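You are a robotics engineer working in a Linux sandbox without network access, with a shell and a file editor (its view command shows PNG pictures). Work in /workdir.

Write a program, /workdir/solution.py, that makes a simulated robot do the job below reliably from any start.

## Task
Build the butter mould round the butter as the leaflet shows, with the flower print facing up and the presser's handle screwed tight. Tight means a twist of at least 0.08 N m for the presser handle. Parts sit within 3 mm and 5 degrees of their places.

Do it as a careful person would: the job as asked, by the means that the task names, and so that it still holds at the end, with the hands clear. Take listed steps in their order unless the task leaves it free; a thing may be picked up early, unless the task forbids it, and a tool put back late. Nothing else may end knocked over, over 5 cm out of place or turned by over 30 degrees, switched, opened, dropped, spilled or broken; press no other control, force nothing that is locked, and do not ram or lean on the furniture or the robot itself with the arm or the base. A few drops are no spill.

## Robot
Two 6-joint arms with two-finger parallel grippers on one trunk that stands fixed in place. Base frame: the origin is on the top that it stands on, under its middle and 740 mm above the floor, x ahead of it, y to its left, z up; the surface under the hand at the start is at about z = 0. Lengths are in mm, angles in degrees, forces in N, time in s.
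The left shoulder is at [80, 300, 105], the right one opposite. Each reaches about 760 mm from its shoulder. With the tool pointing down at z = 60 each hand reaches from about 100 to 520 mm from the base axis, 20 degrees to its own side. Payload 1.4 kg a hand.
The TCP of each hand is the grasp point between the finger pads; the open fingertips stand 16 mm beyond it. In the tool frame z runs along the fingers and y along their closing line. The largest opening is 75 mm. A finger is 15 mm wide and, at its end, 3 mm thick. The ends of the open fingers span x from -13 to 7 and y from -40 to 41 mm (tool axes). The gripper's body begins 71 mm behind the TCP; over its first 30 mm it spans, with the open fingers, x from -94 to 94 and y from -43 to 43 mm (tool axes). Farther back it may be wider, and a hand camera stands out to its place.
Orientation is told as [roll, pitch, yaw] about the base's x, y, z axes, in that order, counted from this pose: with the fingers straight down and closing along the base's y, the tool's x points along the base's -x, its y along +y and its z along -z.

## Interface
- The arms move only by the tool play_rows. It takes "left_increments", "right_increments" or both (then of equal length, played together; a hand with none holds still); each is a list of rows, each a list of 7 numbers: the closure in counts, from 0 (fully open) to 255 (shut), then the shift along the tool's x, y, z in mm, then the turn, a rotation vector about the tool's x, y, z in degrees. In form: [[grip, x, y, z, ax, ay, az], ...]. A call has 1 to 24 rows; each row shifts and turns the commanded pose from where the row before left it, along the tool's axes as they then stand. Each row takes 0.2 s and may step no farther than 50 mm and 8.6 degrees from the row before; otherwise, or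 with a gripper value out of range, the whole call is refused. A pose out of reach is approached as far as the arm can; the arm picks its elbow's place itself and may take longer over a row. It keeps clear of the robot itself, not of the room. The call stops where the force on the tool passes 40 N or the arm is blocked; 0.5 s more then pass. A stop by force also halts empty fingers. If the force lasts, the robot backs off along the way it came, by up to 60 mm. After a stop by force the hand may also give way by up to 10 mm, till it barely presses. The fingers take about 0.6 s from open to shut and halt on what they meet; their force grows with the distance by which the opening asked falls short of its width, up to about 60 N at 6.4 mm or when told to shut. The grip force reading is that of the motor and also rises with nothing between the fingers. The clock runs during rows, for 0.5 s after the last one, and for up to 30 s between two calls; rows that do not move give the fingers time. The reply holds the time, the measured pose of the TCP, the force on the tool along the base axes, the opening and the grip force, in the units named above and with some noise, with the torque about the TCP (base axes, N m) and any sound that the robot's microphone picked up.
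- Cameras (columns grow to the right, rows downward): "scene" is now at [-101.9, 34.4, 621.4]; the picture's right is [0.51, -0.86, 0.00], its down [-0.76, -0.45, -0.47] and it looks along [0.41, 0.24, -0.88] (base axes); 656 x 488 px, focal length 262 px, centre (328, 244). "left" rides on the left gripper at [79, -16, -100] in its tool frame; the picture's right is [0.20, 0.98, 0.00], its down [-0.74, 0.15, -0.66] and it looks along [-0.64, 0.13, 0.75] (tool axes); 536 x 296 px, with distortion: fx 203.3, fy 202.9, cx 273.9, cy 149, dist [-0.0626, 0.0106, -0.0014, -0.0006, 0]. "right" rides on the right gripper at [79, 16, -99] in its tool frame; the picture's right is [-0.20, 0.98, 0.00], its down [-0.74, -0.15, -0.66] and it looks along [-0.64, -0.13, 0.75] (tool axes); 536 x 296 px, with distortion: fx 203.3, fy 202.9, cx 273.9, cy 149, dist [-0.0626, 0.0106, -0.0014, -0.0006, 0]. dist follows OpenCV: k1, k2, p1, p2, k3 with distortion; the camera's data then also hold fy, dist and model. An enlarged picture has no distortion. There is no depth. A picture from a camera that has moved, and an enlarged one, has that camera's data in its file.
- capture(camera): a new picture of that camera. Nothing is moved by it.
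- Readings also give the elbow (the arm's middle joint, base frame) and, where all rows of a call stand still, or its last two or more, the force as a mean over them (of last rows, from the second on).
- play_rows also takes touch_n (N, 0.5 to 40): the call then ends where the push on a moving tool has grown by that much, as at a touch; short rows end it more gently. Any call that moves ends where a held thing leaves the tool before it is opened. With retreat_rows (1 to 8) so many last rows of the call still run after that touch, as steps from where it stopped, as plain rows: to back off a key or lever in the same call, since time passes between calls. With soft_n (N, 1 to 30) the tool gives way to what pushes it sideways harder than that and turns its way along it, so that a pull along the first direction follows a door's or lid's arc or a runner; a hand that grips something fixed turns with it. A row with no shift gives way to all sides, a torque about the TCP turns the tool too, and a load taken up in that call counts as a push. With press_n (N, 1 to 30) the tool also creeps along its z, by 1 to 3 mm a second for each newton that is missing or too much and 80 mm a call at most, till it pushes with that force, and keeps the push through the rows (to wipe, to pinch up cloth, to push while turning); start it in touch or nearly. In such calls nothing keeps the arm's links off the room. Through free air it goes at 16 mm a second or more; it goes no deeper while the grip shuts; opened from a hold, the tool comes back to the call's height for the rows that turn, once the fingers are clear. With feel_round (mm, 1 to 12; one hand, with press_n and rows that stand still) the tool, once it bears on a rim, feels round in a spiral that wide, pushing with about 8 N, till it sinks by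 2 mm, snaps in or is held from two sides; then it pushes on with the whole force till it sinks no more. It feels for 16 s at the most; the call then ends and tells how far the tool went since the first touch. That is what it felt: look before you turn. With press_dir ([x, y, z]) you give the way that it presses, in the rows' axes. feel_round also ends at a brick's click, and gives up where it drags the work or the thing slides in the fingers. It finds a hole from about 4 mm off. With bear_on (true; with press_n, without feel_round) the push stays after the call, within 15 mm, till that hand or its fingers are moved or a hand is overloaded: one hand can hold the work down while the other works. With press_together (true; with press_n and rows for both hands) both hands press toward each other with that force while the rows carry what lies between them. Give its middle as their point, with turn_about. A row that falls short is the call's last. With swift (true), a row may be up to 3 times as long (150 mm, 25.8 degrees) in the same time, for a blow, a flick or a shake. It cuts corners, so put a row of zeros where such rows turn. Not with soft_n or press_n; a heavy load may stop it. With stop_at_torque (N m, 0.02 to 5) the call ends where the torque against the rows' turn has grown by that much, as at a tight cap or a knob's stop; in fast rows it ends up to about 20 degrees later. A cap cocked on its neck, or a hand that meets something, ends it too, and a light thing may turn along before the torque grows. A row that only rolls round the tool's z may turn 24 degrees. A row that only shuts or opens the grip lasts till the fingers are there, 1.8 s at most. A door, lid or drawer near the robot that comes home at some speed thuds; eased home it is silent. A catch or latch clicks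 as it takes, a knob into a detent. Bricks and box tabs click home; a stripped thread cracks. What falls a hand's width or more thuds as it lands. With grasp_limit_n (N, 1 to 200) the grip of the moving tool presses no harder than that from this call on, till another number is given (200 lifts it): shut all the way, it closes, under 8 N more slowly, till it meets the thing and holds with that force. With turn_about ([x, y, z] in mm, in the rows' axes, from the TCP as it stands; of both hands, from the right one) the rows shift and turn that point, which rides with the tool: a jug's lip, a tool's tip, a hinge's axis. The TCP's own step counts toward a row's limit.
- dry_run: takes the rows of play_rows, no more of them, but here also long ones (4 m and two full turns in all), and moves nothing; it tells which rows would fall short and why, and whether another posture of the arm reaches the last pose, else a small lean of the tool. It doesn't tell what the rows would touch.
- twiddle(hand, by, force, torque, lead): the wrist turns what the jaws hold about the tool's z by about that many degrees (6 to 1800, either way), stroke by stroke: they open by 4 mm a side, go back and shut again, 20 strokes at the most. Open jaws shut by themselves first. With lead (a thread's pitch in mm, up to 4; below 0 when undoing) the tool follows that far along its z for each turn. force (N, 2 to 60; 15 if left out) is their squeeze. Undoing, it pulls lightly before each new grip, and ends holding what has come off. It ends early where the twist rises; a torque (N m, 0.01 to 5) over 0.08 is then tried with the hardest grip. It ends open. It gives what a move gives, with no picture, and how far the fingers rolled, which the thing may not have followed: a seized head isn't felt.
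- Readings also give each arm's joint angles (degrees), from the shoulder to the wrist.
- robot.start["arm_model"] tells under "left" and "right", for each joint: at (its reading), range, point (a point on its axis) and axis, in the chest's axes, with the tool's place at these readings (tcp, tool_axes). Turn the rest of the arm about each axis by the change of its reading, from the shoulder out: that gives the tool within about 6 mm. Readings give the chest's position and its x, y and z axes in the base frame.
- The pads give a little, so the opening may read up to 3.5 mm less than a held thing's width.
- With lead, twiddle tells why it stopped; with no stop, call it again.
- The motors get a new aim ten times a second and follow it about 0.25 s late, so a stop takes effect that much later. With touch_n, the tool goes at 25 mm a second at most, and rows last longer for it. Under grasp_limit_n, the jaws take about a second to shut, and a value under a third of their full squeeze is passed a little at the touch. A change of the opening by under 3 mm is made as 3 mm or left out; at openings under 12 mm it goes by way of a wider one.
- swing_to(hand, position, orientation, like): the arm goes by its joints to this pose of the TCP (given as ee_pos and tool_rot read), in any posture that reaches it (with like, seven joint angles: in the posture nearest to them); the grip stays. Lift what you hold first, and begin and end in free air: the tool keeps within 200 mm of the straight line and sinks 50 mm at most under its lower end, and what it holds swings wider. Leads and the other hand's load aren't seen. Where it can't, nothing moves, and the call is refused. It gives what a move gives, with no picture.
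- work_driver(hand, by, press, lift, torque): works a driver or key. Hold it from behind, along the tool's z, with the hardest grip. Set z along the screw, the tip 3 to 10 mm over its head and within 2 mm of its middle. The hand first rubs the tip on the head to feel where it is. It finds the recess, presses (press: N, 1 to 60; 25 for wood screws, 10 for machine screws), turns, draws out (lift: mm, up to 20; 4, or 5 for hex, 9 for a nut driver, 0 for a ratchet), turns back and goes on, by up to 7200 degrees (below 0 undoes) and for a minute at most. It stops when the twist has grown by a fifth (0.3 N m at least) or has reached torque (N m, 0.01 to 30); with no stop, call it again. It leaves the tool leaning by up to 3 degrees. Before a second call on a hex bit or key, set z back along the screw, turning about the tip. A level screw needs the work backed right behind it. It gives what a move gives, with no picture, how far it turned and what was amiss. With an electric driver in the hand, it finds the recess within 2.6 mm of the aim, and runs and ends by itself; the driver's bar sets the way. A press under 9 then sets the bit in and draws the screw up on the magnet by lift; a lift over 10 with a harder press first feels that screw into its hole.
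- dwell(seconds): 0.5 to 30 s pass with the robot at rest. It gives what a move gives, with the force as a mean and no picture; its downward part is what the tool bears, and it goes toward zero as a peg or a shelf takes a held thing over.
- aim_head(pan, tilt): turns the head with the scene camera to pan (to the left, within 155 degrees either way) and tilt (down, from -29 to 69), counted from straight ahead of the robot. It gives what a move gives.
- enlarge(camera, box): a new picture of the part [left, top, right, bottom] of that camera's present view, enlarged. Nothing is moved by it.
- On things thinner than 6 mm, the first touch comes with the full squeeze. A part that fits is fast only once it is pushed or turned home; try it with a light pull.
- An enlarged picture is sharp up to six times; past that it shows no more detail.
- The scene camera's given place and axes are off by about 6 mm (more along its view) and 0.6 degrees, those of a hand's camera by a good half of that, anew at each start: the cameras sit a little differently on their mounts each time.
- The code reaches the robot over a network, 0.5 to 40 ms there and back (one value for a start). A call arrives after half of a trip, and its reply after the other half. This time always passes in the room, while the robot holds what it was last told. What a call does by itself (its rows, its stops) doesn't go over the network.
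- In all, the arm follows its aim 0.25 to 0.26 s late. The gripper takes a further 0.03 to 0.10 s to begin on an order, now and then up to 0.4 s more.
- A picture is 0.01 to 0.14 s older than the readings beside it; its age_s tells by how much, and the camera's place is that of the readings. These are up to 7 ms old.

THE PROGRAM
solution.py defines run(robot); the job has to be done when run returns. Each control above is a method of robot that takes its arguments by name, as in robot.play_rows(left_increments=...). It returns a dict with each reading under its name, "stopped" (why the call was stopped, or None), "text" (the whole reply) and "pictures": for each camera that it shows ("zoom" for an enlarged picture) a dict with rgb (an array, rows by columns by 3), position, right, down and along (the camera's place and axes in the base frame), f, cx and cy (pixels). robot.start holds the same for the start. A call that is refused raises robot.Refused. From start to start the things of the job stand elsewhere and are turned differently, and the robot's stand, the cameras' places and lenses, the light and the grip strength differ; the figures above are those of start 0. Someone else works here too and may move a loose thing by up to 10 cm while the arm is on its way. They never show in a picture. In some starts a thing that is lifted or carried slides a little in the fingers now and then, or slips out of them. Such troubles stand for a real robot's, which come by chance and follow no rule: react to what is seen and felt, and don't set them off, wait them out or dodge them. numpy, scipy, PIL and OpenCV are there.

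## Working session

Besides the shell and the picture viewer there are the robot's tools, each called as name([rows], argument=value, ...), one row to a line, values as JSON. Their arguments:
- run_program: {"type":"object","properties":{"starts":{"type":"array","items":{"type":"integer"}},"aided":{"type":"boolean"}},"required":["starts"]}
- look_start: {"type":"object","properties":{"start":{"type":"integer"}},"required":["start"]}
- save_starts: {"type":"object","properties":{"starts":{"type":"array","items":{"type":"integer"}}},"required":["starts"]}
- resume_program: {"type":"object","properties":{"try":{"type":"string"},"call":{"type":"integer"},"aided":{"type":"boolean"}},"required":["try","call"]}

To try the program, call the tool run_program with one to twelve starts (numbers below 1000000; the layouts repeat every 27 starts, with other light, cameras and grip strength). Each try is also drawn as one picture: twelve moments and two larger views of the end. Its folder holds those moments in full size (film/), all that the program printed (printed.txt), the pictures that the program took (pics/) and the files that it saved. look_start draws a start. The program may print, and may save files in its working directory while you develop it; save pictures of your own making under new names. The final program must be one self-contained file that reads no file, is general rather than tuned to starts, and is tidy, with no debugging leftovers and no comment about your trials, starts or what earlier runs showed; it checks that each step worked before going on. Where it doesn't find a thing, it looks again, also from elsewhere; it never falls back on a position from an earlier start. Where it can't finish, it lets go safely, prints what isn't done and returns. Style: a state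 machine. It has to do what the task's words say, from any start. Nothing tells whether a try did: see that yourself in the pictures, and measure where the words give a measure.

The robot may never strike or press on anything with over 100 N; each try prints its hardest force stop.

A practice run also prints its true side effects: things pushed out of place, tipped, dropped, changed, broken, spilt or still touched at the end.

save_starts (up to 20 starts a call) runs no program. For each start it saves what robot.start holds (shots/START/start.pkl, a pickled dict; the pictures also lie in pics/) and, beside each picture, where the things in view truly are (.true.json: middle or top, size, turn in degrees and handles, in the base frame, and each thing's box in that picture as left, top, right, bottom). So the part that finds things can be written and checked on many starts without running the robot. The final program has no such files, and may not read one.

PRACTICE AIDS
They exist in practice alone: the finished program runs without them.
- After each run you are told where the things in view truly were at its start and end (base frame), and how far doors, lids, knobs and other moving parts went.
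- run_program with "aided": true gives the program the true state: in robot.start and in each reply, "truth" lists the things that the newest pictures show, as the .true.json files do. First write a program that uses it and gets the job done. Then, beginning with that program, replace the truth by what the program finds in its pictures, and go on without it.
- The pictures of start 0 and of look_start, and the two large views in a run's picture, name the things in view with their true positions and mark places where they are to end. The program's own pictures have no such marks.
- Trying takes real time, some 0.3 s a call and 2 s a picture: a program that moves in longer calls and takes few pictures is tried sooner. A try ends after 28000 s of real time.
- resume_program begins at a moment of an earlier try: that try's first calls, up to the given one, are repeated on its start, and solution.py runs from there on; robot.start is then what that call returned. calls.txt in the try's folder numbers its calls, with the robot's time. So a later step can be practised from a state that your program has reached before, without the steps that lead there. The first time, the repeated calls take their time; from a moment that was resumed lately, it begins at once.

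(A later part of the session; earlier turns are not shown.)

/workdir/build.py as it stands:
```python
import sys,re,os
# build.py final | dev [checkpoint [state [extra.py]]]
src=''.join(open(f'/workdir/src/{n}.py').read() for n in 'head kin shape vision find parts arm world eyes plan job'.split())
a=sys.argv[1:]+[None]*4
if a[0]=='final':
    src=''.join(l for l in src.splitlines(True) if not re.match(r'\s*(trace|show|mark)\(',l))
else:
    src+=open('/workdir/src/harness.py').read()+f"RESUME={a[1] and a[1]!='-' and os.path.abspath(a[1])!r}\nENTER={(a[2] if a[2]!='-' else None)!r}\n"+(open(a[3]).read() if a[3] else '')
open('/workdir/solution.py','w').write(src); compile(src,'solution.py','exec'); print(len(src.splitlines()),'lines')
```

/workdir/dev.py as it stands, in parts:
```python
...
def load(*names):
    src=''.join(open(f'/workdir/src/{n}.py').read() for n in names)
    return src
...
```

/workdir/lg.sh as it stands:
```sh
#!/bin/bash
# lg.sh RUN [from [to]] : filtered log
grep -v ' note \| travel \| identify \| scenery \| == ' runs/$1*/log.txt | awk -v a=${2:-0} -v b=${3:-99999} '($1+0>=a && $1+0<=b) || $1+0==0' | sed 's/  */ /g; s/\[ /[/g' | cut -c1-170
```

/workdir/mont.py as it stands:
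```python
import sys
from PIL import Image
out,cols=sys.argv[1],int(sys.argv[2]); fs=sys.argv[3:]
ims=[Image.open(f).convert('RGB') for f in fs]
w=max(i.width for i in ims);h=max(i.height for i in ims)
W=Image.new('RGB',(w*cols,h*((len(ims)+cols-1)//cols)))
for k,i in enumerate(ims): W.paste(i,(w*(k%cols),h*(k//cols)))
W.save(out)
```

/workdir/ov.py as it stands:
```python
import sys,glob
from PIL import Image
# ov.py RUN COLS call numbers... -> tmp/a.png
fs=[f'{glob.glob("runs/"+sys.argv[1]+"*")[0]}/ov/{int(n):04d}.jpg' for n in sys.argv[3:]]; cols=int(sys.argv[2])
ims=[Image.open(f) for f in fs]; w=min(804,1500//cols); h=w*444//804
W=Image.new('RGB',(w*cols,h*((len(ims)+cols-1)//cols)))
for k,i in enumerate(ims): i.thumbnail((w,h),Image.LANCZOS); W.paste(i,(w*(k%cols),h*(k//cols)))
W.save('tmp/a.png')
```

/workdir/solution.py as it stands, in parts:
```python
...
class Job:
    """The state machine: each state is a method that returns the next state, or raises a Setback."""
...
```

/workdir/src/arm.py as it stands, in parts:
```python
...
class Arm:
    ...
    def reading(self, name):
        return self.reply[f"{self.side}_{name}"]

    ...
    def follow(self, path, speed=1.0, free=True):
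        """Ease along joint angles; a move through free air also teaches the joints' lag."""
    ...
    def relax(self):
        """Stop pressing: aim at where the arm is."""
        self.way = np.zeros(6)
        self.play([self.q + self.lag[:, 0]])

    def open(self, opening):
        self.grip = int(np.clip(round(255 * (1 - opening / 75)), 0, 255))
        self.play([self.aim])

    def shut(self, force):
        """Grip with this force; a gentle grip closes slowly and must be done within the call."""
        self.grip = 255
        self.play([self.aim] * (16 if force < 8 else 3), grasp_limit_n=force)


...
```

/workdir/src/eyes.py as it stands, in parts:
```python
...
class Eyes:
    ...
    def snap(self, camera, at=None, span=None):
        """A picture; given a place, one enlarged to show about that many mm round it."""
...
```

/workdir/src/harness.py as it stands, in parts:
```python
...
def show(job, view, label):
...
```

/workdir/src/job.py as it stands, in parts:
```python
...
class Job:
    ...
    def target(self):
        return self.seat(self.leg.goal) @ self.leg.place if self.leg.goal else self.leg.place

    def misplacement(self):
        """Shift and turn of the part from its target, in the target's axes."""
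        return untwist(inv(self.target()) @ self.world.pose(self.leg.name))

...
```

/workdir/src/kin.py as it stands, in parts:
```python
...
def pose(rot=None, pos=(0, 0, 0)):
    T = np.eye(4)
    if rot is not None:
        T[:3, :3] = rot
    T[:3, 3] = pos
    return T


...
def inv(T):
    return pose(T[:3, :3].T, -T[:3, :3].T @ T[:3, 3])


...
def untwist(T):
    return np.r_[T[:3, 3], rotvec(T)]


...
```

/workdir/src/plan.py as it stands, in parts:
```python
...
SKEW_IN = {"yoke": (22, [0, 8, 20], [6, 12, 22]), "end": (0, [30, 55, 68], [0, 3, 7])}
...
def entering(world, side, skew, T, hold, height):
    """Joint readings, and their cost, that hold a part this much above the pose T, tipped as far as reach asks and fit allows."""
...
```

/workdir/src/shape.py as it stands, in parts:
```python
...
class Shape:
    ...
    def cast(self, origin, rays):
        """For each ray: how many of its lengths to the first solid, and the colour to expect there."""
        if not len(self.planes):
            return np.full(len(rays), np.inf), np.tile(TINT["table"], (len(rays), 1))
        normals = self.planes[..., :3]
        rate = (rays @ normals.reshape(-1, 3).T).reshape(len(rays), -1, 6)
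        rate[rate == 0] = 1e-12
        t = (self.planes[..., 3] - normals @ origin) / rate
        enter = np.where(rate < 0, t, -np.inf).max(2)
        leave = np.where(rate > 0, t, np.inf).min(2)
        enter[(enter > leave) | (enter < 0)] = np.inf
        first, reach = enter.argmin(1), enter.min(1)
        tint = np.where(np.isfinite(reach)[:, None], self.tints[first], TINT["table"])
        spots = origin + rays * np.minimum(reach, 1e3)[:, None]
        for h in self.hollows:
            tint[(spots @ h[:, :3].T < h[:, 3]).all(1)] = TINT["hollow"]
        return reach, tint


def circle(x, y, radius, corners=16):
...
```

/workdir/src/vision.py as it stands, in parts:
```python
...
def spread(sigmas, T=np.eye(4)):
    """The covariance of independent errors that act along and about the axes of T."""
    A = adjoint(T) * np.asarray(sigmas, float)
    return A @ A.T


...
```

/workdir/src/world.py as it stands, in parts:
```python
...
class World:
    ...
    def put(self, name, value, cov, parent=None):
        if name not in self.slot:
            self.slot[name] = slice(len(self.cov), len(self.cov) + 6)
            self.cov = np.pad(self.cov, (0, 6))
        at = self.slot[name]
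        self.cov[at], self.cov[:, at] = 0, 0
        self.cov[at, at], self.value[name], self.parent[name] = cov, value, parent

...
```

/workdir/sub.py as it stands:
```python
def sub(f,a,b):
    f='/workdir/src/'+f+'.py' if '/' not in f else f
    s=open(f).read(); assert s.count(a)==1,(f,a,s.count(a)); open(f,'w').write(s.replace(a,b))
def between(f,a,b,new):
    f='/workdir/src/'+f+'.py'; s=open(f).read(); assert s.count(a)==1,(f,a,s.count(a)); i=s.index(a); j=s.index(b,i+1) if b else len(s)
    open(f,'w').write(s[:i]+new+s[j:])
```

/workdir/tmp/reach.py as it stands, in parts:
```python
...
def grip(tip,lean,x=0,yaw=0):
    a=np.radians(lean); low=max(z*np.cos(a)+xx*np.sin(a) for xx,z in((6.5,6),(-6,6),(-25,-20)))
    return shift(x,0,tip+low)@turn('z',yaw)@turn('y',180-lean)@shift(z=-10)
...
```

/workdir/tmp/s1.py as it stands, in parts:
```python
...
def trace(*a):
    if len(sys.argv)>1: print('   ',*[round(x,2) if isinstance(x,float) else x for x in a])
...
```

```bash
cd /workdir; ./lg.sh 022_start31 205 242; grep ' note ' runs/022_start31/log.txt | awk '$1>=214 && $1<=232' | sed 's/  */ /g' | cut -c1-120
```

```text
 205 280 CHECK side 1 True [0.15 -0. -0.17 0.55 0.29 0.06]
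 206 280 allowed left [13.16 -11.87 133.74 60.61 -23.7 -91.62] True
 207 280 allowed left [16.44 -10.52 135.17 59.49 -28.68 -87.93] True
 207 280 LEG end 1 left end A lean -25.00 [4.23 0. 74.04] 0.91 [283.97 14.07 27.87]
 217 294 grasp [0.44 0.26 -0.28 0.23 -0.06 0.24] 10.50 56.70
 225 312 watch True [1.05 1.51 83.11 0.48 0.17 0.02] in hand [4.36 -0.06 1.32 0.59 0.71 0.18]
 226 314 fk [-0.71 0.62 75.11 0.51 0.26 -0.27] [-0.55 -0.78 1.15 -1.06 0.17 -0.3 ]
 228 314 watch True [-1.29 0.46 74.82 0.56 0.36 -0.28] in hand [4.33 -0.07 1.33 0.57 0.7 0.18]
 229 316 fk [-0.62 -0.44 70.03 0.25 0.3 -0.18] [-0.58 -1.07 1.18 -0.95 0.43 -0.2 ]
 231 316 watch True [-1.23 -0.56 69.74 0.32 0.34 -0.28] in hand [4.25 -0.08 1.36 0.56 0.68 0.18]
 232 319 pushed [0.53 -0.73 68.36 -0.79 -0.46 -0.46] [0.1, -2.4, 4.8]
 233 323 wiggled [1.2 -0.09 68.03 -0.62 -0.76 -0.26] [-0.5, -0.8, 1.9]
 235 323 watch True [-0.73 -0.96 68.39 -0.76 -0.61 -0.51] in hand [4.22 -0.07 1.44 0.52 0.64 0.17]
 236 328 wiggled [2.46 -0.78 68.88 -0.77 -0.96 -0.25] [0.5, -4.4, 4.8]
 238 328 watch True [1.36 -0.86 68.56 -0.78 -0.6 -0.34] in hand [3.75 -0.06 1.3 0.5 0.34 0.18]
 239 334 wiggled [1.04 -0.9 68.74 -0.9 -1.14 -0.31] [0.6, -3.7, 3.4]
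 241 334 watch True [0.89 -1.13 68.68 -0.86 -1.28 -0.39] in hand [3.92 -0.05 1.49 0.48 0.47 0.17]
 241 334 SETBACK the end 1 does not go in
 242 336 LEG end 1 left end A lean -24.53 [-8.41 -0.05 73.76] 0.52 [284.01 14.15 27.83]
 214 290 note end 1 0.79 0.76 72 0.24 [ 0.2 0.08 0.23 0.01 -0.07 -0.07] True
 222 310 note end 1 0.70 0.63 23 2.91 [ 6.61 0.65 -0.12 0.45 -1.27 0.05] True
 222 310 note rack 0.73 0.57 154 2.34 [ 1.74 2.74 0.3 0.17 -0.14 -0.27] True
 222 310 note presser 0.57 0.55 30 0.08 [-0.1 -0.35 -0.55 -0.02 -0.03 0.03] True
 222 310 note yoke 2 0.67 0.64 38 0.28 [ 0.13 -0.21 -0.65 -0.03 0.07 -0.01] True
 222 310 note handle 0.69 0.72 12 0.01 [-0.03 -0.01 -0.06 -0. 0.01 0. ] True
 222 310 note base 0.73 0.73 179 1.95 [ 0.01 -0.5 0.1 0.07 0.02 0.05] True
 224 312 note end 1 0.54 0.24 20 0.14 [-0.02 0.24 0.08 0.18 0.01 -0.02] True
 224 312 note base 0.89 0.88 68 0.36 [-0.08 0.08 0.24 0.01 0.02 -0.05] True
 224 312 note side 1 0.71 0.61 46 0.27 [ 0.17 0.11 0.14 -0.11 0.01 -0.02] True
 224 312 note side 2 0.77 0.69 54 0.36 [ 0.02 -0.1 0.01 0.07 0.02 -0.05] True
 224 312 note butter 0.42 0.52 4 0.00 [-0.02 -0. 0.01 -0. -0. 0. ] False
 224 312 note plate 0.00 0.00 0 0.00 [0. 0. 0. 0. 0. 0.] False
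 225 312 note end 1 0.66 0.49 59 2.22 [-1.23 0.03 0.39 0.01 0.42 0.04] True
 225 312 note base 0.94 0.94 64 0.75 [-0.26 0.04 -0.08 0. 0.03 -0. ] True
 225 312 note side 1 0.77 0.58 81 0.71 [-0.14 0.12 0.14 -0.04 -0.21 -0. ] True
 225 312 note side 2 0.76 0.77 82 0.20 [-0.04 0.03 0.04 -0.03 -0.02 -0.04] True
 225 312 note butter 0.43 0.44 43 0.16 [ 0.01 -0.04 -0.05 0.08 -0. -0. ] True
 225 312 note plate 0.12 0.54 1 0.00 [-0. -0. 0. -0. 0. -0.] False
 227 314 note end 1 0.52 0.23 19 0.02 [-0.01 0.02 -0.04 0. 0. -0. ] True
 227 314 note base 0.90 0.89 71 0.76 [ 0.01 -0.38 0.24 -0.04 0.01 -0.01] True
 227 314 note side 1 0.70 0.62 48 0.07 [ 0.02 -0.03 -0.08 0.01 0.01 -0.01] True
 227 314 note side 2 0.82 0.83 57 0.14 [ 0.02 -0.02 -0.03 0.01 0.01 -0.05] True
 227 314 note butter 0.40 0.50 4 0.00 [-0.02 -0. 0.01 0. -0. 0. ] False
 227 314 note plate 0.00 0.00 0 0.00 [0. 0. 0. 0. 0. 0.] False
 228 314 note end 1 0.55 0.14 56 0.07 [-0.02 -0.04 0.03 -0.03 0. -0. ] True
 228 314 note base 0.94 0.93 73 1.09 [-0.26 0.11 -0.03 0.02 0.03 0.02] True
 228 314 note side 1 0.74 0.54 82 0.20 [ 0.11 0.05 0.14 0.02 -0.02 0.01] True
 228 314 note side 2 0.77 0.77 80 0.10 [-0.03 0.01 0.05 0.01 0.01 0.03] True
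 228 314 note butter 0.43 0.44 43 0.06 [ 0.01 -0.01 -0.03 0.06 0.01 -0. ] True
 228 314 note plate 0.00 0.00 0 0.00 [0. 0. 0. 0. 0. 0.] False
 230 316 note end 1 0.50 0.22 19 0.01 [-0.01 0.01 -0.01 0. 0. -0. ] True
 230 316 note base 0.89 0.89 71 0.37 [ 0.1 -0.2 0.18 -0.02 -0.01 -0. ] True
 230 316 note side 1 0.70 0.57 49 0.02 [ 0. -0.01 -0.05 0.01 0. -0.01] True
 230 316 note side 2 0.81 0.81 57 0.14 [-0.03 -0.04 -0.02 0.01 0. -0.04] True
 230 316 note butter 0.41 0.51 5 0.00 [-0.02 -0. 0.01 0. -0. 0. ] False
 230 316 note plate 0.00 0.00 0 0.00 [0. 0. 0. 0. 0. 0.] False
 231 316 note end 1 0.53 0.21 55 0.15 [-0.09 -0.05 -0.04 -0.03 0.02 -0. ] True
 231 316 note base 0.94 0.94 69 1.25 [-0.21 0.17 0.04 0.03 0.02 0.03] True
 231 316 note side 1 0.72 0.53 82 0.24 [ 0.03 0.09 0.09 0.02 -0. 0.01] True
 231 316 note side 2 0.77 0.77 82 0.19 [-0.04 0.01 0.07 0.02 0.01 0.04] True
 231 316 note butter 0.41 0.42 43 0.03 [ 0.01 0. -0.02 0.04 0.01 -0.01] True
 231 316 note plate 0.00 0.00 0 0.00 [0. 0. 0. 0. 0. 0.] False
```

```bash
cd /workdir; python3 ov.py 022_start31 2 214 222 230 231
```

```text
(no output)
```

View /workdir/tmp/a.png

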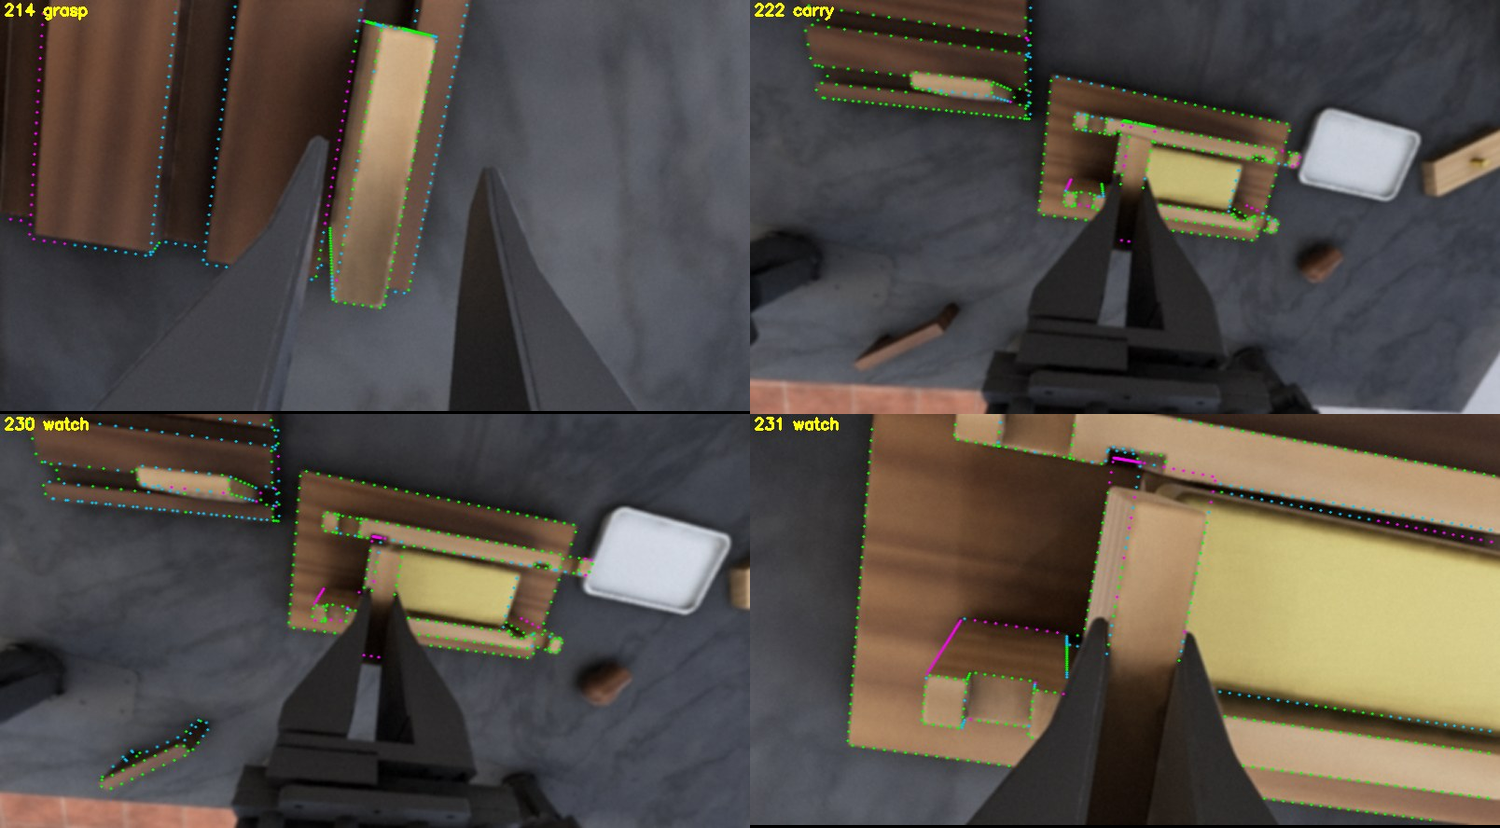

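```bash
cd /workdir; grep -h 'CHECK' runs/022*/log.txt | sed 's/  */ /g' | awk '{print $1,$4,$5,$6}' | grep False; for r in 27 29 32; do echo $r; grep -B4 'CHECK.*False' runs/022_start$r/log.txt | sed 's/  */ /g' | cut -c1-110; done
```

```text
281 end 2 False
120 side 2 False
192 end 2 False
27
 280 316 note base 0.74 0.61 47 0.01 [-0.29 1.12 0.05 -0. -0. -0.05] True
 280 316 note end 2 0.23 0.23 23 1.91 [ 3.51 -3.54 0.05 -0.01 -0. -0.52] False
 281 316 note base 0.00 0.00 0 0.00 [0. 0. 0. 0. 0. 0.] False
 281 316 note end 2 0.28 0.17 78 5.26 [ 3.54 -7.39 0.11 -0.02 -0. -0.34] False
 281 316 CHECK end 2 False [-0.59 -2.87 0. 0. 0. 0. ]
29
 119 142 note base 0.91 0.90 56 1.00 [ 0.57 0.47 0.19 0.02 -0.07 0.02] True
 119 142 note side 2 0.36 0.39 43 4.18 [ 0.36 -0.97 0.01 2.67 0.2 0.26] False
 120 142 note base 0.95 0.95 103 0.99 [ 0.47 0.1 0.12 -0.02 -0.01 0.06] True
 120 142 note side 2 0.34 0.29 78 3.86 [ 0.31 -0.89 0.27 2.57 0.44 0.2 ] False
 120 142 CHECK side 2 False [-0. -0. -0. -0. 0. 0.]
32
 191 205 note base 0.48 0.26 54 0.53 [ 0.31 0.31 -0.09 0.02 -0.02 0.05] True
 191 205 note end 2 0.26 0.30 13 0.07 [ 0.09 0.02 0.33 -0.04 0.26 0.11] False
 192 205 note base 0.78 0.40 48 0.74 [-0.2 -0. 0.16 -0.03 0.04 0.03] True
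 192 205 note end 2 0.38 0.33 47 1.21 [-0.15 0.6 0.56 -1.16 -0.57 -0.21] False
 192 205 CHECK end 2 False [-0.01 0. -0. -0. 0. 0.01]
```

```bash
cd /workdir; python3 mont.py tmp/a.png 2 runs/022_start29/ov/0119.jpg runs/022_start29/ov/0120.jpg runs/022_start32/ov/0191.jpg runs/022_start32/ov/0192.jpg; python3 -c "
from PIL import Image; print(Image.open('/workdir/tmp/a.png').size)"; ./lg.sh 022_start29 95 120
```

```text
(1608, 888)
 97 116 grasp [-0.38 -1.02 -3.14 0.59 -0.29 0.07] 11.50 53.80
 105 132 watch True [-1.24 6.34 20.11 0.59 0.33 -0.01] in hand [-0.68 0.04 -2.5 -0.01 -0.25 0.05]
 106 134 fk [0.52 1.37 15.82 0.43 -0.01 -0.12] [0.05 -0.15 0.95 -1.33 1.26 -0.21]
 108 134 watch True [-0.01 1.9 15.71 0.4 0.05 -0.14] in hand [-0.69 0.04 -2.47 -0.02 -0.21 0.05]
 109 135 fk [1.09 -1.08 11.41 -0.09 -0.17 -0.14] [0.03 -0.16 0.67 -0.92 1.18 -0.2 ]
 111 135 watch True [0.38 -0.41 11.02 -0. -0. -0.14] in hand [-0.73 0.05 -2.39 -0. -0.28 0.03]
 112 137 pushed [0.83 -0.69 1.35 -0.17 -0.21 -0.13] [1.2, 0.5, 0.3]
 115 138 watch True [12.2 -0.01 14.55 -0.04 -9.77 0.02] in hand [0.33 -0.02 -2.95 0.17 9.38 0.06]
 120 142 CHECK side 2 False [-0. -0. -0. -0. 0. 0.]
 120 142 SETBACK the side 2 is not where it was put
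```

View /workdir/tmp/a.png

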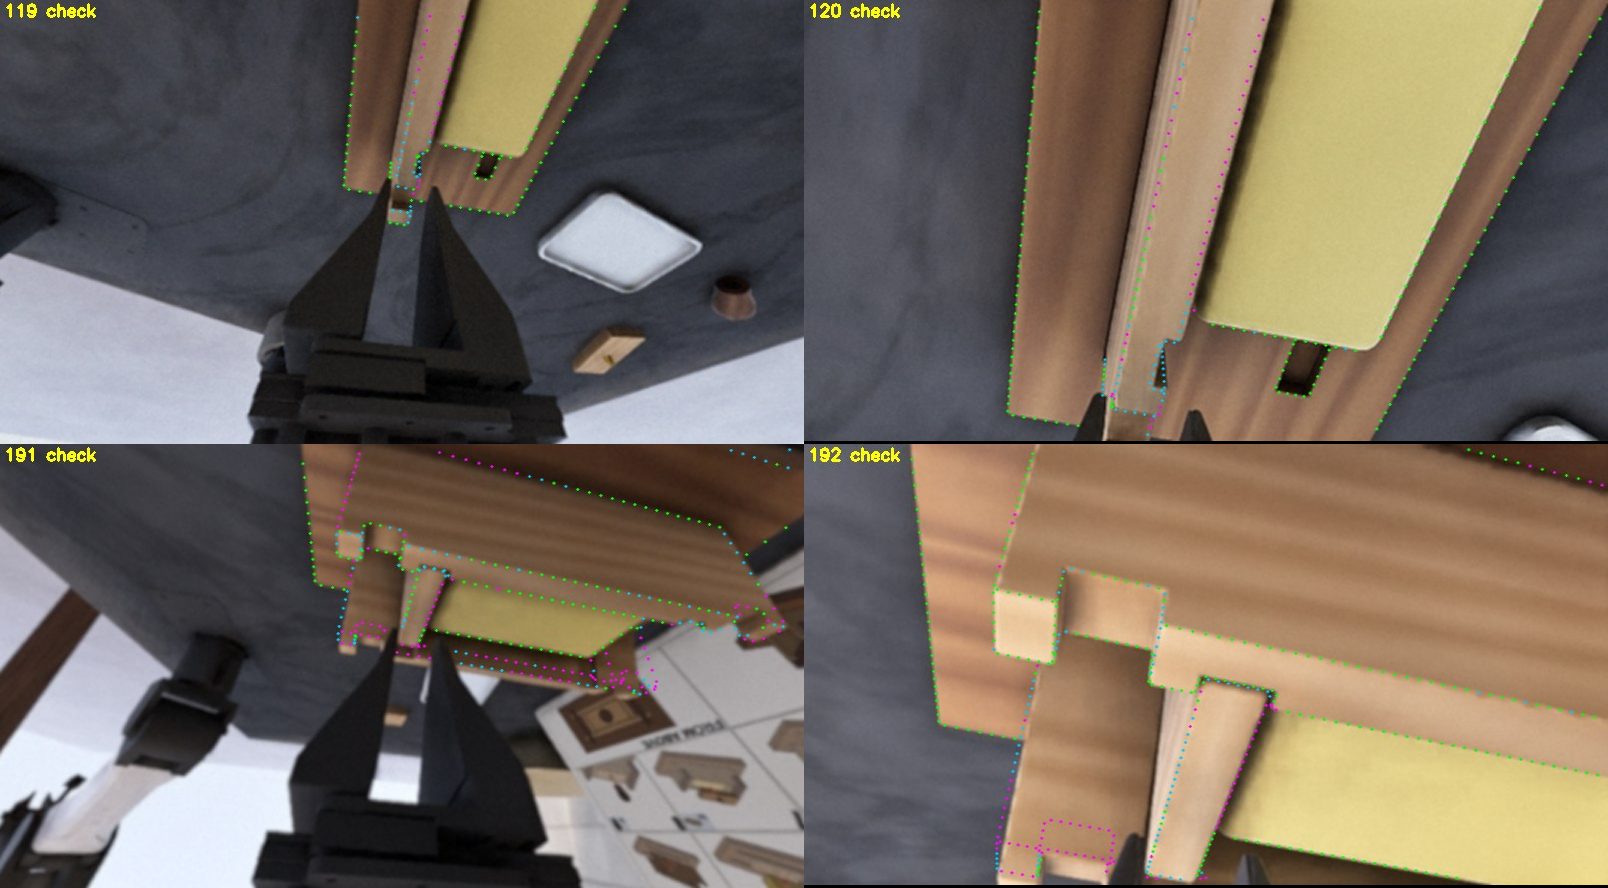

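```bash
cd /workdir; ./lg.sh 022_start32 105 192 | grep -v 'fk\|allowed' | cut -c1-150; grep ' note side' runs/022_start32/log.txt | awk '$1>=160 && $1<=192' | sed 's/  */ /g' | cut -c1-100
```

```text
 106 115 watch True [-1.94 7.35 22.53 0.15 -0.14 -0.04] in hand [1.18 0.1 -0.37 0.28 -0.43 0.11]
 109 117 watch True [-0.04 -0.15 15.86 -0.25 0.12 0.05] in hand [1.26 0.13 -0.49 0.34 -0.48 0.09]
 112 119 watch True [0.78 -0.68 10.73 -0.05 -0.07 0.05] in hand [1.25 0.14 -0.48 0.35 -0.5 0.1 ]
 113 121 pushed [-1.9 1.01 1.93 -0.06 -0.04 -0.3 ] [-0.7, 1.1, 0.7]
 116 122 watch True [-0.37 -0.17 1.83 -0.3 0.35 -0.09] in hand [1.28 0.15 -0.55 0.36 -0.61 0.1 ]
 121 126 CHECK side 2 True [0.31 -0.35 0.78 -0.37 -0.2 -0.31]
 121 126 LEG side 1 left side A lean 10.00 [-76.74 0. 72.89] 0.85 [336.56 -23.03 19.93]
 125 136 LEG side 1 left side A lean 10.00 [-76.74 0. 72.89] 0.45 [336.56 -23.03 19.93]
 128 146 true_up ['base', 'rack', 'yoke 1', 'yoke 2'] 0.67 409 4.18 [-20.6 -35.36 12.53 -2.59 -0.97 -5.49]
 130 146 LEG side 1 left side A lean 10.00 [-76.74 0. 72.89] 0.36 [336.68 -23.53 19.93]
 139 156 grasp [0.63 -0.5 -0.96 0.18 0.06 -0.11] 11.70 49.70
 145 164 watch True [-1.92 7.43 20.24 0.48 0.12 0.38] in hand [0.53 -0.03 -1.36 0.18 -0.37 0.29]
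 148 166 watch True [-1.32 0.12 14.6 -0.04 0.06 0.29] in hand [0.53 -0.04 -1.4 0.14 -0.44 0.3 ]
 151 168 watch True [0.75 -0.61 10.66 -0.03 -0.17 0.29] in hand [0.54 -0.07 -1.48 0.11 -0.59 0.34]
 152 171 pushed [1.18 -0.79 3.43 -0.25 -0.33 0.13] [0.8, -3.5, 1.0]
 155 172 watch True [-0.1 -0.97 2.85 -0.17 -0.26 0.1 ] in hand [0.62 -0.08 -1.53 0.08 -0.65 0.35]
 160 176 CHECK side 1 True [-0.22 -0.44 0.45 -0.02 0.06 0.24]
 162 176 LEG end 2 left end B lean 20.00 [-3.42 0. 74.26] 0.65 [274.59 -54.13 27.92]
 171 187 grasp [-0.3 -0.41 -1.25 -0.09 -0.05 0.04] 10.60 50.30
 177 192 watch True [-0.78 -1.75 77.79 -0.38 1.2 -0.17] in hand [-0.51 -0.02 -0.95 -0.27 -0.6 0.18]
 180 194 watch True [1.01 -1.69 75.27 -0.2 -0.18 0.01] in hand [-0.44 -0.03 -0.92 -0.28 -0.57 0.18]
 183 196 watch True [-0.63 -0.38 71.52 0.11 -0.03 -0.24] in hand [-0.49 -0.03 -0.83 -0.27 -0.46 0.19]
 184 198 pushed [-0.25 0.24 60.29 -0.04 0.01 -0.1 ] [2.5, -3.5, 0.8]
 187 201 watch True [0.28 -0.1 6.18 0.23 -0.37 0.2 ] in hand [-0.43 -0.03 -0.98 -0.26 -0.5 0.19]
 192 205 CHECK end 2 False [-0.01 0. -0. -0. 0. 0.01]
 192 205 SETBACK the end 2 is not where it was put
 160 176 note side 1 0.63 0.54 92 0.30 [-0.21 -0.24 0.49 -0.04 -0.1 -0.01] True
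 176 192 note side 1 0.57 0.54 81 0.30 [ 0.3 0.05 -0.42 -0.12 -0.01 -0.04] True
 176 192 note side 2 0.68 0.56 64 0.10 [-0.19 0.01 -0.05 0.02 0.02 0.01] True
 177 192 note side 1 0.34 0.40 10 0.03 [-0.01 -0.01 0.04 0.02 0. 0. ] False
 177 192 note side 2 0.84 0.75 103 2.03 [-0.43 0.07 -0.19 0.14 0.08 -0.04] True
 179 194 note side 1 0.43 0.23 83 0.82 [ 0.25 0.14 0.18 -0.03 0.03 0.08] True
 179 194 note side 2 0.54 0.27 66 0.21 [-0.14 0.01 0.15 0.03 0.01 0.02] True
 180 194 note side 1 0.12 0.19 11 0.00 [ 0. 0. -0. -0. -0. -0.] False
 180 194 note side 2 0.83 0.74 104 13.03 [-1.09 -0.25 -0.75 0.13 -0.13 0.14] True
 182 196 note side 1 0.58 0.55 82 1.20 [ 0.32 0.23 -0.24 -0.01 0. -0.01] True
 182 196 note side 2 0.70 0.62 67 0.00 [-0. 0.01 -0. -0. -0.01 0. ] True
 183 196 note side 1 0.59 0.61 18 0.00 [-0.01 0. -0. 0. 0. 0. ] True
 183 196 note side 2 0.85 0.77 111 0.75 [-0.18 -0.01 0.2 0.09 0.01 -0.06] True
 186 201 note side 1 0.51 0.38 101 1.35 [-0.09 -0.28 -0.59 -0.08 0.03 -0.09] True
 186 201 note side 2 0.62 0.51 64 0.33 [ 0.06 0.05 -0.21 -0.05 -0.02 -0.03] True
 187 201 note side 1 0.69 0.62 123 1.30 [ 0.13 -0.14 0.2 -0.21 0.02 -0.08] True
 187 201 note side 2 0.79 0.79 50 0.03 [-0. 0.01 -0.02 0.02 0.02 -0. ] True
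```

```bash
cd /workdir; python3 ov.py 022_start32 2 186 187; sed -n '186,192p' runs/022_start32/calls.txt | cut -c1-600
```

```text
186 200.6 s capture
187 201.1 s enlarge
188 202.3 s play_rows
189 203.5 s play_rows
190 204.8 s play_rows
191 204.8 s capture
192 205.1 s enlarge
```

View /workdir/tmp/a.png

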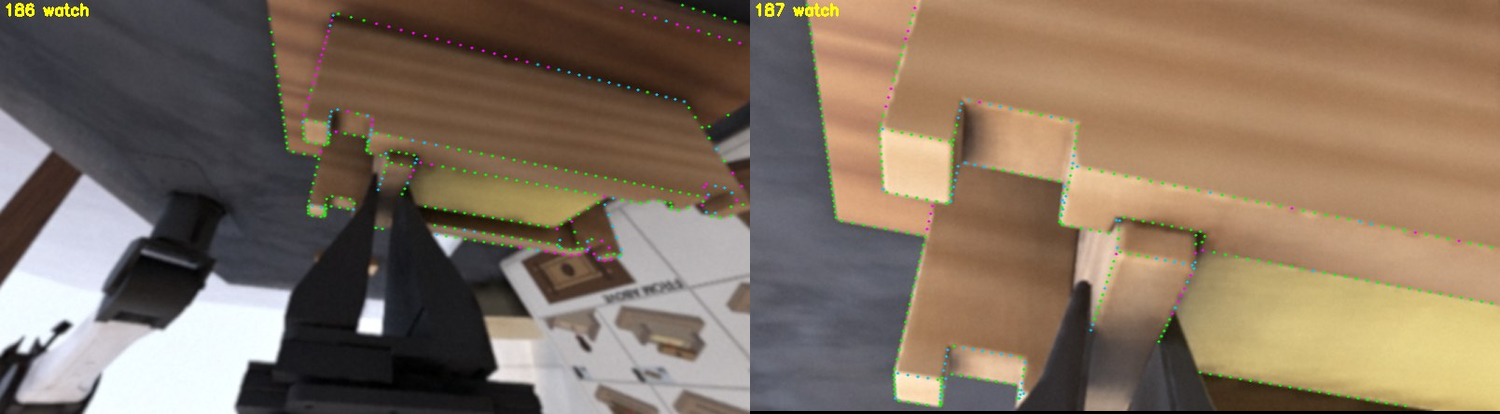

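```bash
cd /workdir; ls runs/022_start32/ck | tr '\n' ' '; python3 - <<'E'
import json,glob
f=sorted(glob.glob('/workdir/shots/5/pics/*scene*.true.json'))[0]; d=json.load(open(f)); print(type(d)); 
t=d if isinstance(d,list) else list(d.values())[0]
print(str(d)[:900])
print([x.get('name') for x in (d if isinstance(d,list) else d['things'])])
E
```

```text
0025.pkl 0029.pkl 0033.pkl 0040.pkl 0042.pkl 0051.pkl 0058.pkl 0060.pkl 0063.pkl 0070.pkl 0072.pkl 0081.pkl 0087.pkl 0089.pkl 0093.pkl 0100.pkl 0103.pkl 0112.pkl 0119.pkl 0121.pkl 0123.pkl 0128.pkl 0133.pkl 0140.pkl 0142.pkl 0151.pkl 0158.pkl 0160.pkl 0165.pkl 0172.pkl 0174.pkl 0183.pkl 0190.pkl 0192.pkl 0196.pkl 0201.pkl 0208.pkl 0210.pkl 0211.pkl 0221.pkl 0223.pkl 0226.pkl 0233.pkl 0236.pkl 0237.pkl 0247.pkl 0249.pkl 0252.pkl 0259.pkl 0262.pkl <class 'dict'>
{'time_s': 0.0, 'things': [{'name': 'butter mould base', 'centre': [335.0, -59.0, 18.0], 'size': [260.0, 140.0, 35.0], 'yaw': -2.0, 'tilt': 0, 'foot_top_z': [0.0, 35.0], 'box': [294, 181, 353, 265]}, {'name': 'flower print plate', 'centre': [182.0, -191.0, 6.0], 'size': [108.0, 50.0, 12.0], 'yaw': -172.0, 'tilt': 0, 'foot_top_z': [0.0, 12.0], 'box': [362, 243, 396, 285]}, {'name': 'chilled butter block', 'centre': [438.0, -198.0, 24.0], 'size': [104.0, 47.0, 48.0], 'yaw': -33.0, 'tilt': 0, 'foot_top_z': [0.0, 48.0], 'box': [348, 167, 375, 204]}, {'name': 'grooved side board', 'centre': [275.0, 170.0, 46.0], 'size': [200.0, 12.0, 76.0], 'yaw': -99.0, 'tilt': 0, 'foot_top_z': [8.0, 84.0], 'box': [190, 232, 277, 251]}, {'name': 'end board', 'centre': [177.0, 138.0, 42.0], 'size': [11.0, 58.0, 68.0], 'yaw': -9.0, 'tilt': 0, 'foot_top_z': [8.0, 76.0], 'box': [232, 268, 264, 282]}, {'name': 'c
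['butter mould base', 'flower print plate', 'chilled butter block', 'grooved side board', 'end board', 'clamping yoke', 'grooved side board', 'end board', 'clamping yoke', 'presser plate', 'presser handle', 'butter saucer', 'board rack', 'cream crock', 'leaflet', 'milk setting bowl']
```

```bash
cd /workdir; python3 - <<'E'
from sub import *
sub('harness','''            return r
        return call
''','''            if "truth" in r: log_truth(r["truth"])
            return r
        return call
KNOWN = []
SHORT = {"butter mould base": "base", "flower print plate": "plate", "chilled butter block": "butter", "grooved side board": "side", "end board": "end", "clamping yoke": "yoke", "presser plate": "presser", "presser handle": "handle"}
def log_truth(things):
    things = things["things"] if isinstance(things, dict) else things
    now = [(SHORT.get(t["name"], t["name"]), *map(int, t["centre"]), int(t["yaw"]), int(t["tilt"])) for t in things]
    new = [t for t in now if t not in KNOWN]
    names = [t[0] for t in now]
    KNOWN[:] = [t for t in KNOWN if t not in now and names.count(t[0]) < (2 if t[0] in ("side", "end", "yoke") else 1)][-30:] + now
    if new: trace(" TRUTH", *["%s(%d,%d,%d y%d t%d)" % t for t in new])
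''')
E
cat > tmp/x.py <<'E'
def release(self):
    leg, world, arm, kind = self.leg, self.world, self.arm, self.kind
    def pic(l):
        trace(l, self.misplacement(), arm.reading("force"), untwist(inv(T0) @ world.pose(leg.side))); show(self, self.eyes.snap(leg.side), l)
    T0 = world.pose(leg.side)
    arm.relax(); pic("relaxed")
    arm.open(leg.grip.width + 7); pic("opened")
    hold, T = inv(world.value[leg.name]), world.pose(leg.name)
    world.put(leg.name, inv(world.pose("base")) @ self.target(), spread([1, 1, 2, 1.5, 1.5, 1]), "base")
    for h in np.linspace(2, leg.grip.depth + 10, 4):
        arm.follow([entering(world, leg.side, SKEW_IN.get(kind), T, hold, h)[0]], 0.25); pic("up")
Job.release = release
E
python3 build.py dev runs/022_start32/ck/0183.pkl - tmp/x.py
```

```text
1892 lines
```

resume_program(try="022_start32", call=183, aided=true)

```text
start 32: the program ran to its end; ended at 207 s after 16 calls; force stops 0; side effects: none; picture: runs/023_start32/film.png
truly, at the start (base frame, mm): butter mould base middle [335.0, -59.0, 18.0], turned -2.0 degrees; flower print plate middle [182.0, -191.0, 6.0], turned -172.0 degrees; chilled butter block middle [438.0, -198.0, 24.0], turned -33.0 degrees; grooved side board middle [275.0, 170.0, 46.0], turned -99.0 degrees; end board middle [177.0, 138.0, 42.0], turned -9.0 degrees; clamping yoke middle [416.0, 333.0, 21.0], turned -83.0 degrees; grooved side board middle [229.0, 177.0, 46.0], turned -99.0 degrees; end board middle [191.0, 231.0, 42.0], turned -9.0 degrees; clamping yoke middle [386.0, 213.0, 21.0], turned -170.0 degrees; presser plate middle [263.0, -444.0, 15.0], turned -2.0 degrees; presser handle middle [409.0, -402.0, 17.0], turned 73.0 degrees; butter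 saucer middle [367.0, -286.0, 6.0], turned -85.0 degrees; board rack middle [229.0, 177.0, 11.0], turned -99.0 degrees; cream crock middle [604.0, 412.0, 97.0], turned -89.0 degrees; leaflet middle [616.0, -154.0, 133.0], turned -92.0 degrees; milk setting bowl middle [611.0, -538.0, 42.0], turned -89.0 degrees
truly, at the end (base frame, mm): butter mould base middle [335.0, -59.0, 18.0], turned -2.0 degrees; chilled butter block middle [334.0, -59.0, 64.0], turned -2.0 degrees; grooved side board middle [336.0, -28.0, 58.0], turned -2.0 degrees; end board middle [274.0, -57.0, 62.0], turned -2.0 degrees; clamping yoke middle [416.0, 333.0, 21.0], turned -83.0 degrees; grooved side board middle [334.0, -98.0, 58.0], turned 178.0 degrees; end board middle [191.0, 231.0, 42.0], turned -9.0 degrees; clamping yoke middle [386.0, 213.0, 21.0], turned -170.0 degrees; presser plate middle [263.0, -444.0, 15.0], turned -2.0 degrees; presser handle middle [409.0, -402.0, 17.0], turned 73.0 degrees; board rack middle [229.0, 177.0, 11.0], turned -99.0 degrees; butter saucer middle [367.0, -287.0, 6.0], turned -84.0 degrees; leaflet middle [616.0, -154.0, 133.0], turned -92.0 degrees
```

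```bash
cd /workdir; ./lg.sh 023 | cut -c1-220
```

```text
 184 198 TRUTH base(335,-59,18 y-2 t0) plate(334,-60,34 y178 t0) butter(333,-59,64 y-2 t0) side(336,-28,58 y-2 t0) end(274,-58,123 y-2 t0) yoke(416,333,21 y-83 t0) side(3
 184 198 pushed [-0.12 0.41 60.78 -0.06 -0.09 -0.1 ] [1.5, -3.4, 2.3]
 185 200 TRUTH end(274,-57,68 y-2 t0)
 187 200 watch True [-0.33 -0.21 6.27 0.1 -0.22 0.08] in hand [-0.41 -0.04 -1. -0.26 -0.53 0.2 ]
 188 202 TRUTH end(274,-58,68 y-2 t0)
 188 202 relaxed [0.18 0.22 6.1 0.03 -0.33 0.13] [-0.4, 1.0, -1.5] [-0.3 0.52 0.29 0.05 -0.1 -0.07]
 190 203 TRUTH butter(334,-59,64 y-2 t0) end(274,-57,62 y-2 t0) side(334,-98,58 y178 t11)
 190 203 opened [0.55 -0.21 6.31 -0.08 -0.43 0.09] [1.2, -0.5, -0.7] [-0.59 0.23 0.18 0.16 -0.21 -0.07]
 192 204 up [-0. -0. 0. 0. -0. -0.] [-0.4, 1.3, -2.0] [-0.85 -0.37 -0.49 0.26 -0.21 -0.06]
 194 205 up [-0. -0. 0. 0. -0. -0.] [1.7, -1.4, -0.2] [-4.18 0.36 -8.27 0.13 -0.45 0.02]
 196 206 up [-0. -0. 0. 0. -0. -0.] [0.1, 0.0, -0.5] [-3.87 -1.16 -10.62 0.4 -0.14 0.06]
 198 207 up [-0. -0. 0. 0. -0. -0.] [-3.1, 3.9, -3.2] [-7.82 0.01 -21.37 0.08 -0.29 -0.04]
 199 207 END real 29.60 cpu 1.89
```

```bash
cd /workdir; cat > tmp/x.py <<'E'
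def release(self):
    leg, world, arm, kind = self.leg, self.world, self.arm, self.kind
    def pic(l):
        trace(l, self.misplacement(), arm.reading("force"), arm.reading("opening"), arm.reading("finger_force")); show(self, self.eyes.snap(leg.side), l)
    T0 = world.pose(leg.side)
    arm.relax(); pic("relaxed")
    for f in (20, 8, 3, 1):
        arm.shut(f); pic("limit %d" % f)
    for o in (10.5, 12.5, 15.5, 18.5):
        arm.open(o); pic("opened %.1f" % o)
Job.release = release
E
python3 build.py dev runs/022_start32/ck/0183.pkl - tmp/x.py
```

```text
1891 lines
```

resume_program(try="022_start32", call=183, aided=true)

```text
start 32: the program ran to its end; ended at 216 s after 22 calls; force stops 0; side effects: none; picture: runs/024_start32/film.png
truly, at the start (base frame, mm): butter mould base middle [335.0, -59.0, 18.0], turned -2.0 degrees; flower print plate middle [182.0, -191.0, 6.0], turned -172.0 degrees; chilled butter block middle [438.0, -198.0, 24.0], turned -33.0 degrees; grooved side board middle [275.0, 170.0, 46.0], turned -99.0 degrees; end board middle [177.0, 138.0, 42.0], turned -9.0 degrees; clamping yoke middle [416.0, 333.0, 21.0], turned -83.0 degrees; grooved side board middle [229.0, 177.0, 46.0], turned -99.0 degrees; end board middle [191.0, 231.0, 42.0], turned -9.0 degrees; clamping yoke middle [386.0, 213.0, 21.0], turned -170.0 degrees; presser plate middle [263.0, -444.0, 15.0], turned -2.0 degrees; presser handle middle [409.0, -402.0, 17.0], turned 73.0 degrees; butter saucer middle [367.0, -286.0, 6.0], turned -85.0 degrees; board rack middle [229.0, 177.0, 11.0], turned -99.0 degrees; cream crock middle [604.0, 412.0, 97.0], turned -89.0 degrees; leaflet middle [616.0, -154.0, 133.0], turned -92.0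 degrees; milk setting bowl middle [611.0, -538.0, 42.0], turned -89.0 degrees
truly, at the end (base frame, mm): butter mould base middle [335.0, -59.0, 18.0], turned -2.0 degrees; chilled butter block middle [333.0, -59.0, 64.0], turned -2.0 degrees; grooved side board middle [336.0, -28.0, 58.0], turned -2.0 degrees; end board middle [274.0, -58.0, 62.0], turned -2.0 degrees; clamping yoke middle [416.0, 333.0, 21.0], turned -83.0 degrees; grooved side board middle [334.0, -92.0, 58.0], turned 178.0 degrees; end board middle [191.0, 231.0, 42.0], turned -9.0 degrees; clamping yoke middle [386.0, 213.0, 21.0], turned -170.0 degrees; presser plate middle [263.0, -444.0, 15.0], turned -2.0 degrees; presser handle middle [409.0, -402.0, 17.0], turned 73.0 degrees; board rack middle [229.0, 177.0, 11.0], turned -99.0 degrees; butter saucer middle [367.0, -287.0, 6.0], turned -84.0 degrees; leaflet middle [616.0, -154.0, 133.0], turned -92.0 degrees
```

```bash
cd /workdir; ./lg.sh 024 185 | cut -c1-220
```

```text
 185 200 TRUTH end(274,-58,67 y-2 t0)
 187 200 watch True [0.62 0.14 5.4 0.28 -0.44 0.05] in hand [-0.29 -0.03 -0.98 -0.26 -0.56 0.18]
 188 202 TRUTH end(274,-58,68 y-2 t0)
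 188 202 relaxed [0.77 0.66 5.49 0.23 -0.49 0.13] [-1.1, 1.0, 0.5] 10.30 50.10
 190 203 TRUTH end(274,-58,67 y-2 t0)
 190 203 limit 20 [1.24 0.49 5.37 0.31 -0.61 0.06] [0.3, -2.4, 2.4] 10.80 22.50
 192 204 limit 8 [1.05 0.65 5.39 0.22 -0.61 0.12] [0.6, -0.3, 0.1] 11.00 11.00
 194 208 TRUTH end(274,-58,68 y-2 t0) side(334,-92,58 y178 t0)
 194 208 limit 3 [0.85 0.85 5.59 0.22 -0.61 0.22] [0.6, 0.1, 0.0] 11.20 6.00
 196 212 TRUTH end(273,-58,68 y-2 t1)
 196 212 limit 1 [0.71 0.42 5.59 0.21 -0.72 0.12] [1.0, -0.5, 0.8] 11.20 4.80
 198 213 opened 10.5 [0.71 0.42 5.69 0.21 -0.72 0.12] [1.1, -0.2, 0.8] 11.20 4.60
 200 214 TRUTH end(274,-58,62 y-2 t0)
 200 214 opened 12.5 [1.54 0.6 5.77 0.39 -0.74 0.09] [-0.4, 1.8, -0.2] 12.10 0.00
 202 216 opened 15.5 [1.44 0.6 5.77 0.39 -0.74 0.09] [-0.7, 1.1, -1.3] 15.20 0.00
 204 216 opened 18.5 [1.45 0.37 5.89 0.3 -0.74 0.05] [-1.1, 1.4, -0.3] 18.30 0.00
 205 216 END real 70.12 cpu 2.03
```

```bash
cd /workdir; ./lg.sh 022_start28 380 | grep 'stroke\|regrip\|STOP\|SETB\|LEG\|pushed\|wigg' | cut -c1-190 | head -40
```

```text
 403 438 LEG handle right None lean -40.00 [3.86 0. 39.6 ] 5.03 [120. -135. 0.]
 424 463 LEG handle left handle lean 15.00 [-1.55 0. 40.8 ] 1.96 [316.41 69.35 103.71]
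 428 475 LEG handle left handle lean 15.00 [-1.55 0. 40.8 ] 1.56 [316.41 69.35 103.71]
 452 511 pushed [0.64 0.31 8.83 0.07 -0.35 0.08] [0.2, -1.3, 3.3]
 455 519 stroke 8.83 140 [0.07, 0.05, 0.07] [2.2, -1.4, 1.1] 10.00
 461 528 regrip 7.21 lean 5.00 185.59 [np.float64(0.0)] [-1.94 -0.07 85.78 0.27 0.21 -1.37]
 466 540 stroke 3.12 140 [0.05, 0.05, 0.07] [1.9, -0.5, -0.5] 15.70
 471 548 regrip 6.06 lean 5.00 119.24 [np.float64(0.010000000000000002), np.float64(0.010000000000000002)] [-1.71 -0.39 85.71 0.47 0.24 -1.8 ]
 476 560 stroke 6.04 140 [0.06, 0.07, 0.09] [-0.3, 2.0, -1.4] 16.00
 482 568 regrip 5.61 lean 5.00 129.61 [np.float64(0.0), np.float64(0.01999999999999999)] [0.14 -0.54 85.62 0.36 0.26 -1.81]
 487 579 stroke 5.84 140 [0.06, 0.06, 0.09] [2.1, -2.5, 0.4] 15.80
 493 588 regrip 4.30 lean 5.00 149.54 [np.float64(0.024999999999999994), np.float64(0.024999999999999994)] [0.87 -0.83 85.35 0.51 0.16 -2.06]
 498 599 stroke 3.71 140 [0.03, 0.08, 0.06] [4.0, -2.9, 1.5] 15.80
 503 606 regrip 3.53 lean 5.00 119.30 [np.float64(0.03), np.float64(0.020000000000000004)] [1.28 -1.94 85.28 0.42 0.14 -0.92]
 508 618 stroke 3.34 140 [0.07, 0.08, 0.03] [-0.2, 0.4, -0.3] 16.30
 514 627 regrip 2.48 lean 5.00 139.54 [np.float64(0.020000000000000004), np.float64(0.020000000000000004)] [0.56 -1.2 85.36 0.3 0.06 -1.91]
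 519 638 stroke 1.85 140 [0.07, 0.06, 0.05] [1.9, -1.7, -0.7] 16.10
 525 646 regrip 1.38 lean 5.00 129.46 [np.float64(0.020000000000000004), np.float64(0.010000000000000009)] [0.32 -0.99 85.26 0.33 -0.07 -1.86]
 530 658 stroke 0.58 140 [0.05, 0.17, 0.25] [1.5, -1.8, 1.2] 14.60
 535 665 regrip 0.58 lean 5.00 117.66 [np.float64(0.010000000000000009), np.float64(0.19)] [1.2 -0.88 85.17 0.26 -0.06 -1.54]
 539 675 STOPPED play_rows stopped in row 9 (left hand): the held thing left the tool; the commanded pose is now the measured one
 539 675 SETBACK the left arm stopped: stopped in row 9 (left hand): the held thing left the tool; the commanded pose is now the measured one
 547 687 SETBACK no handle is in sight
 554 693 SETBACK no handle is in sight
 559 693 SETBACK no handle is in sight
```

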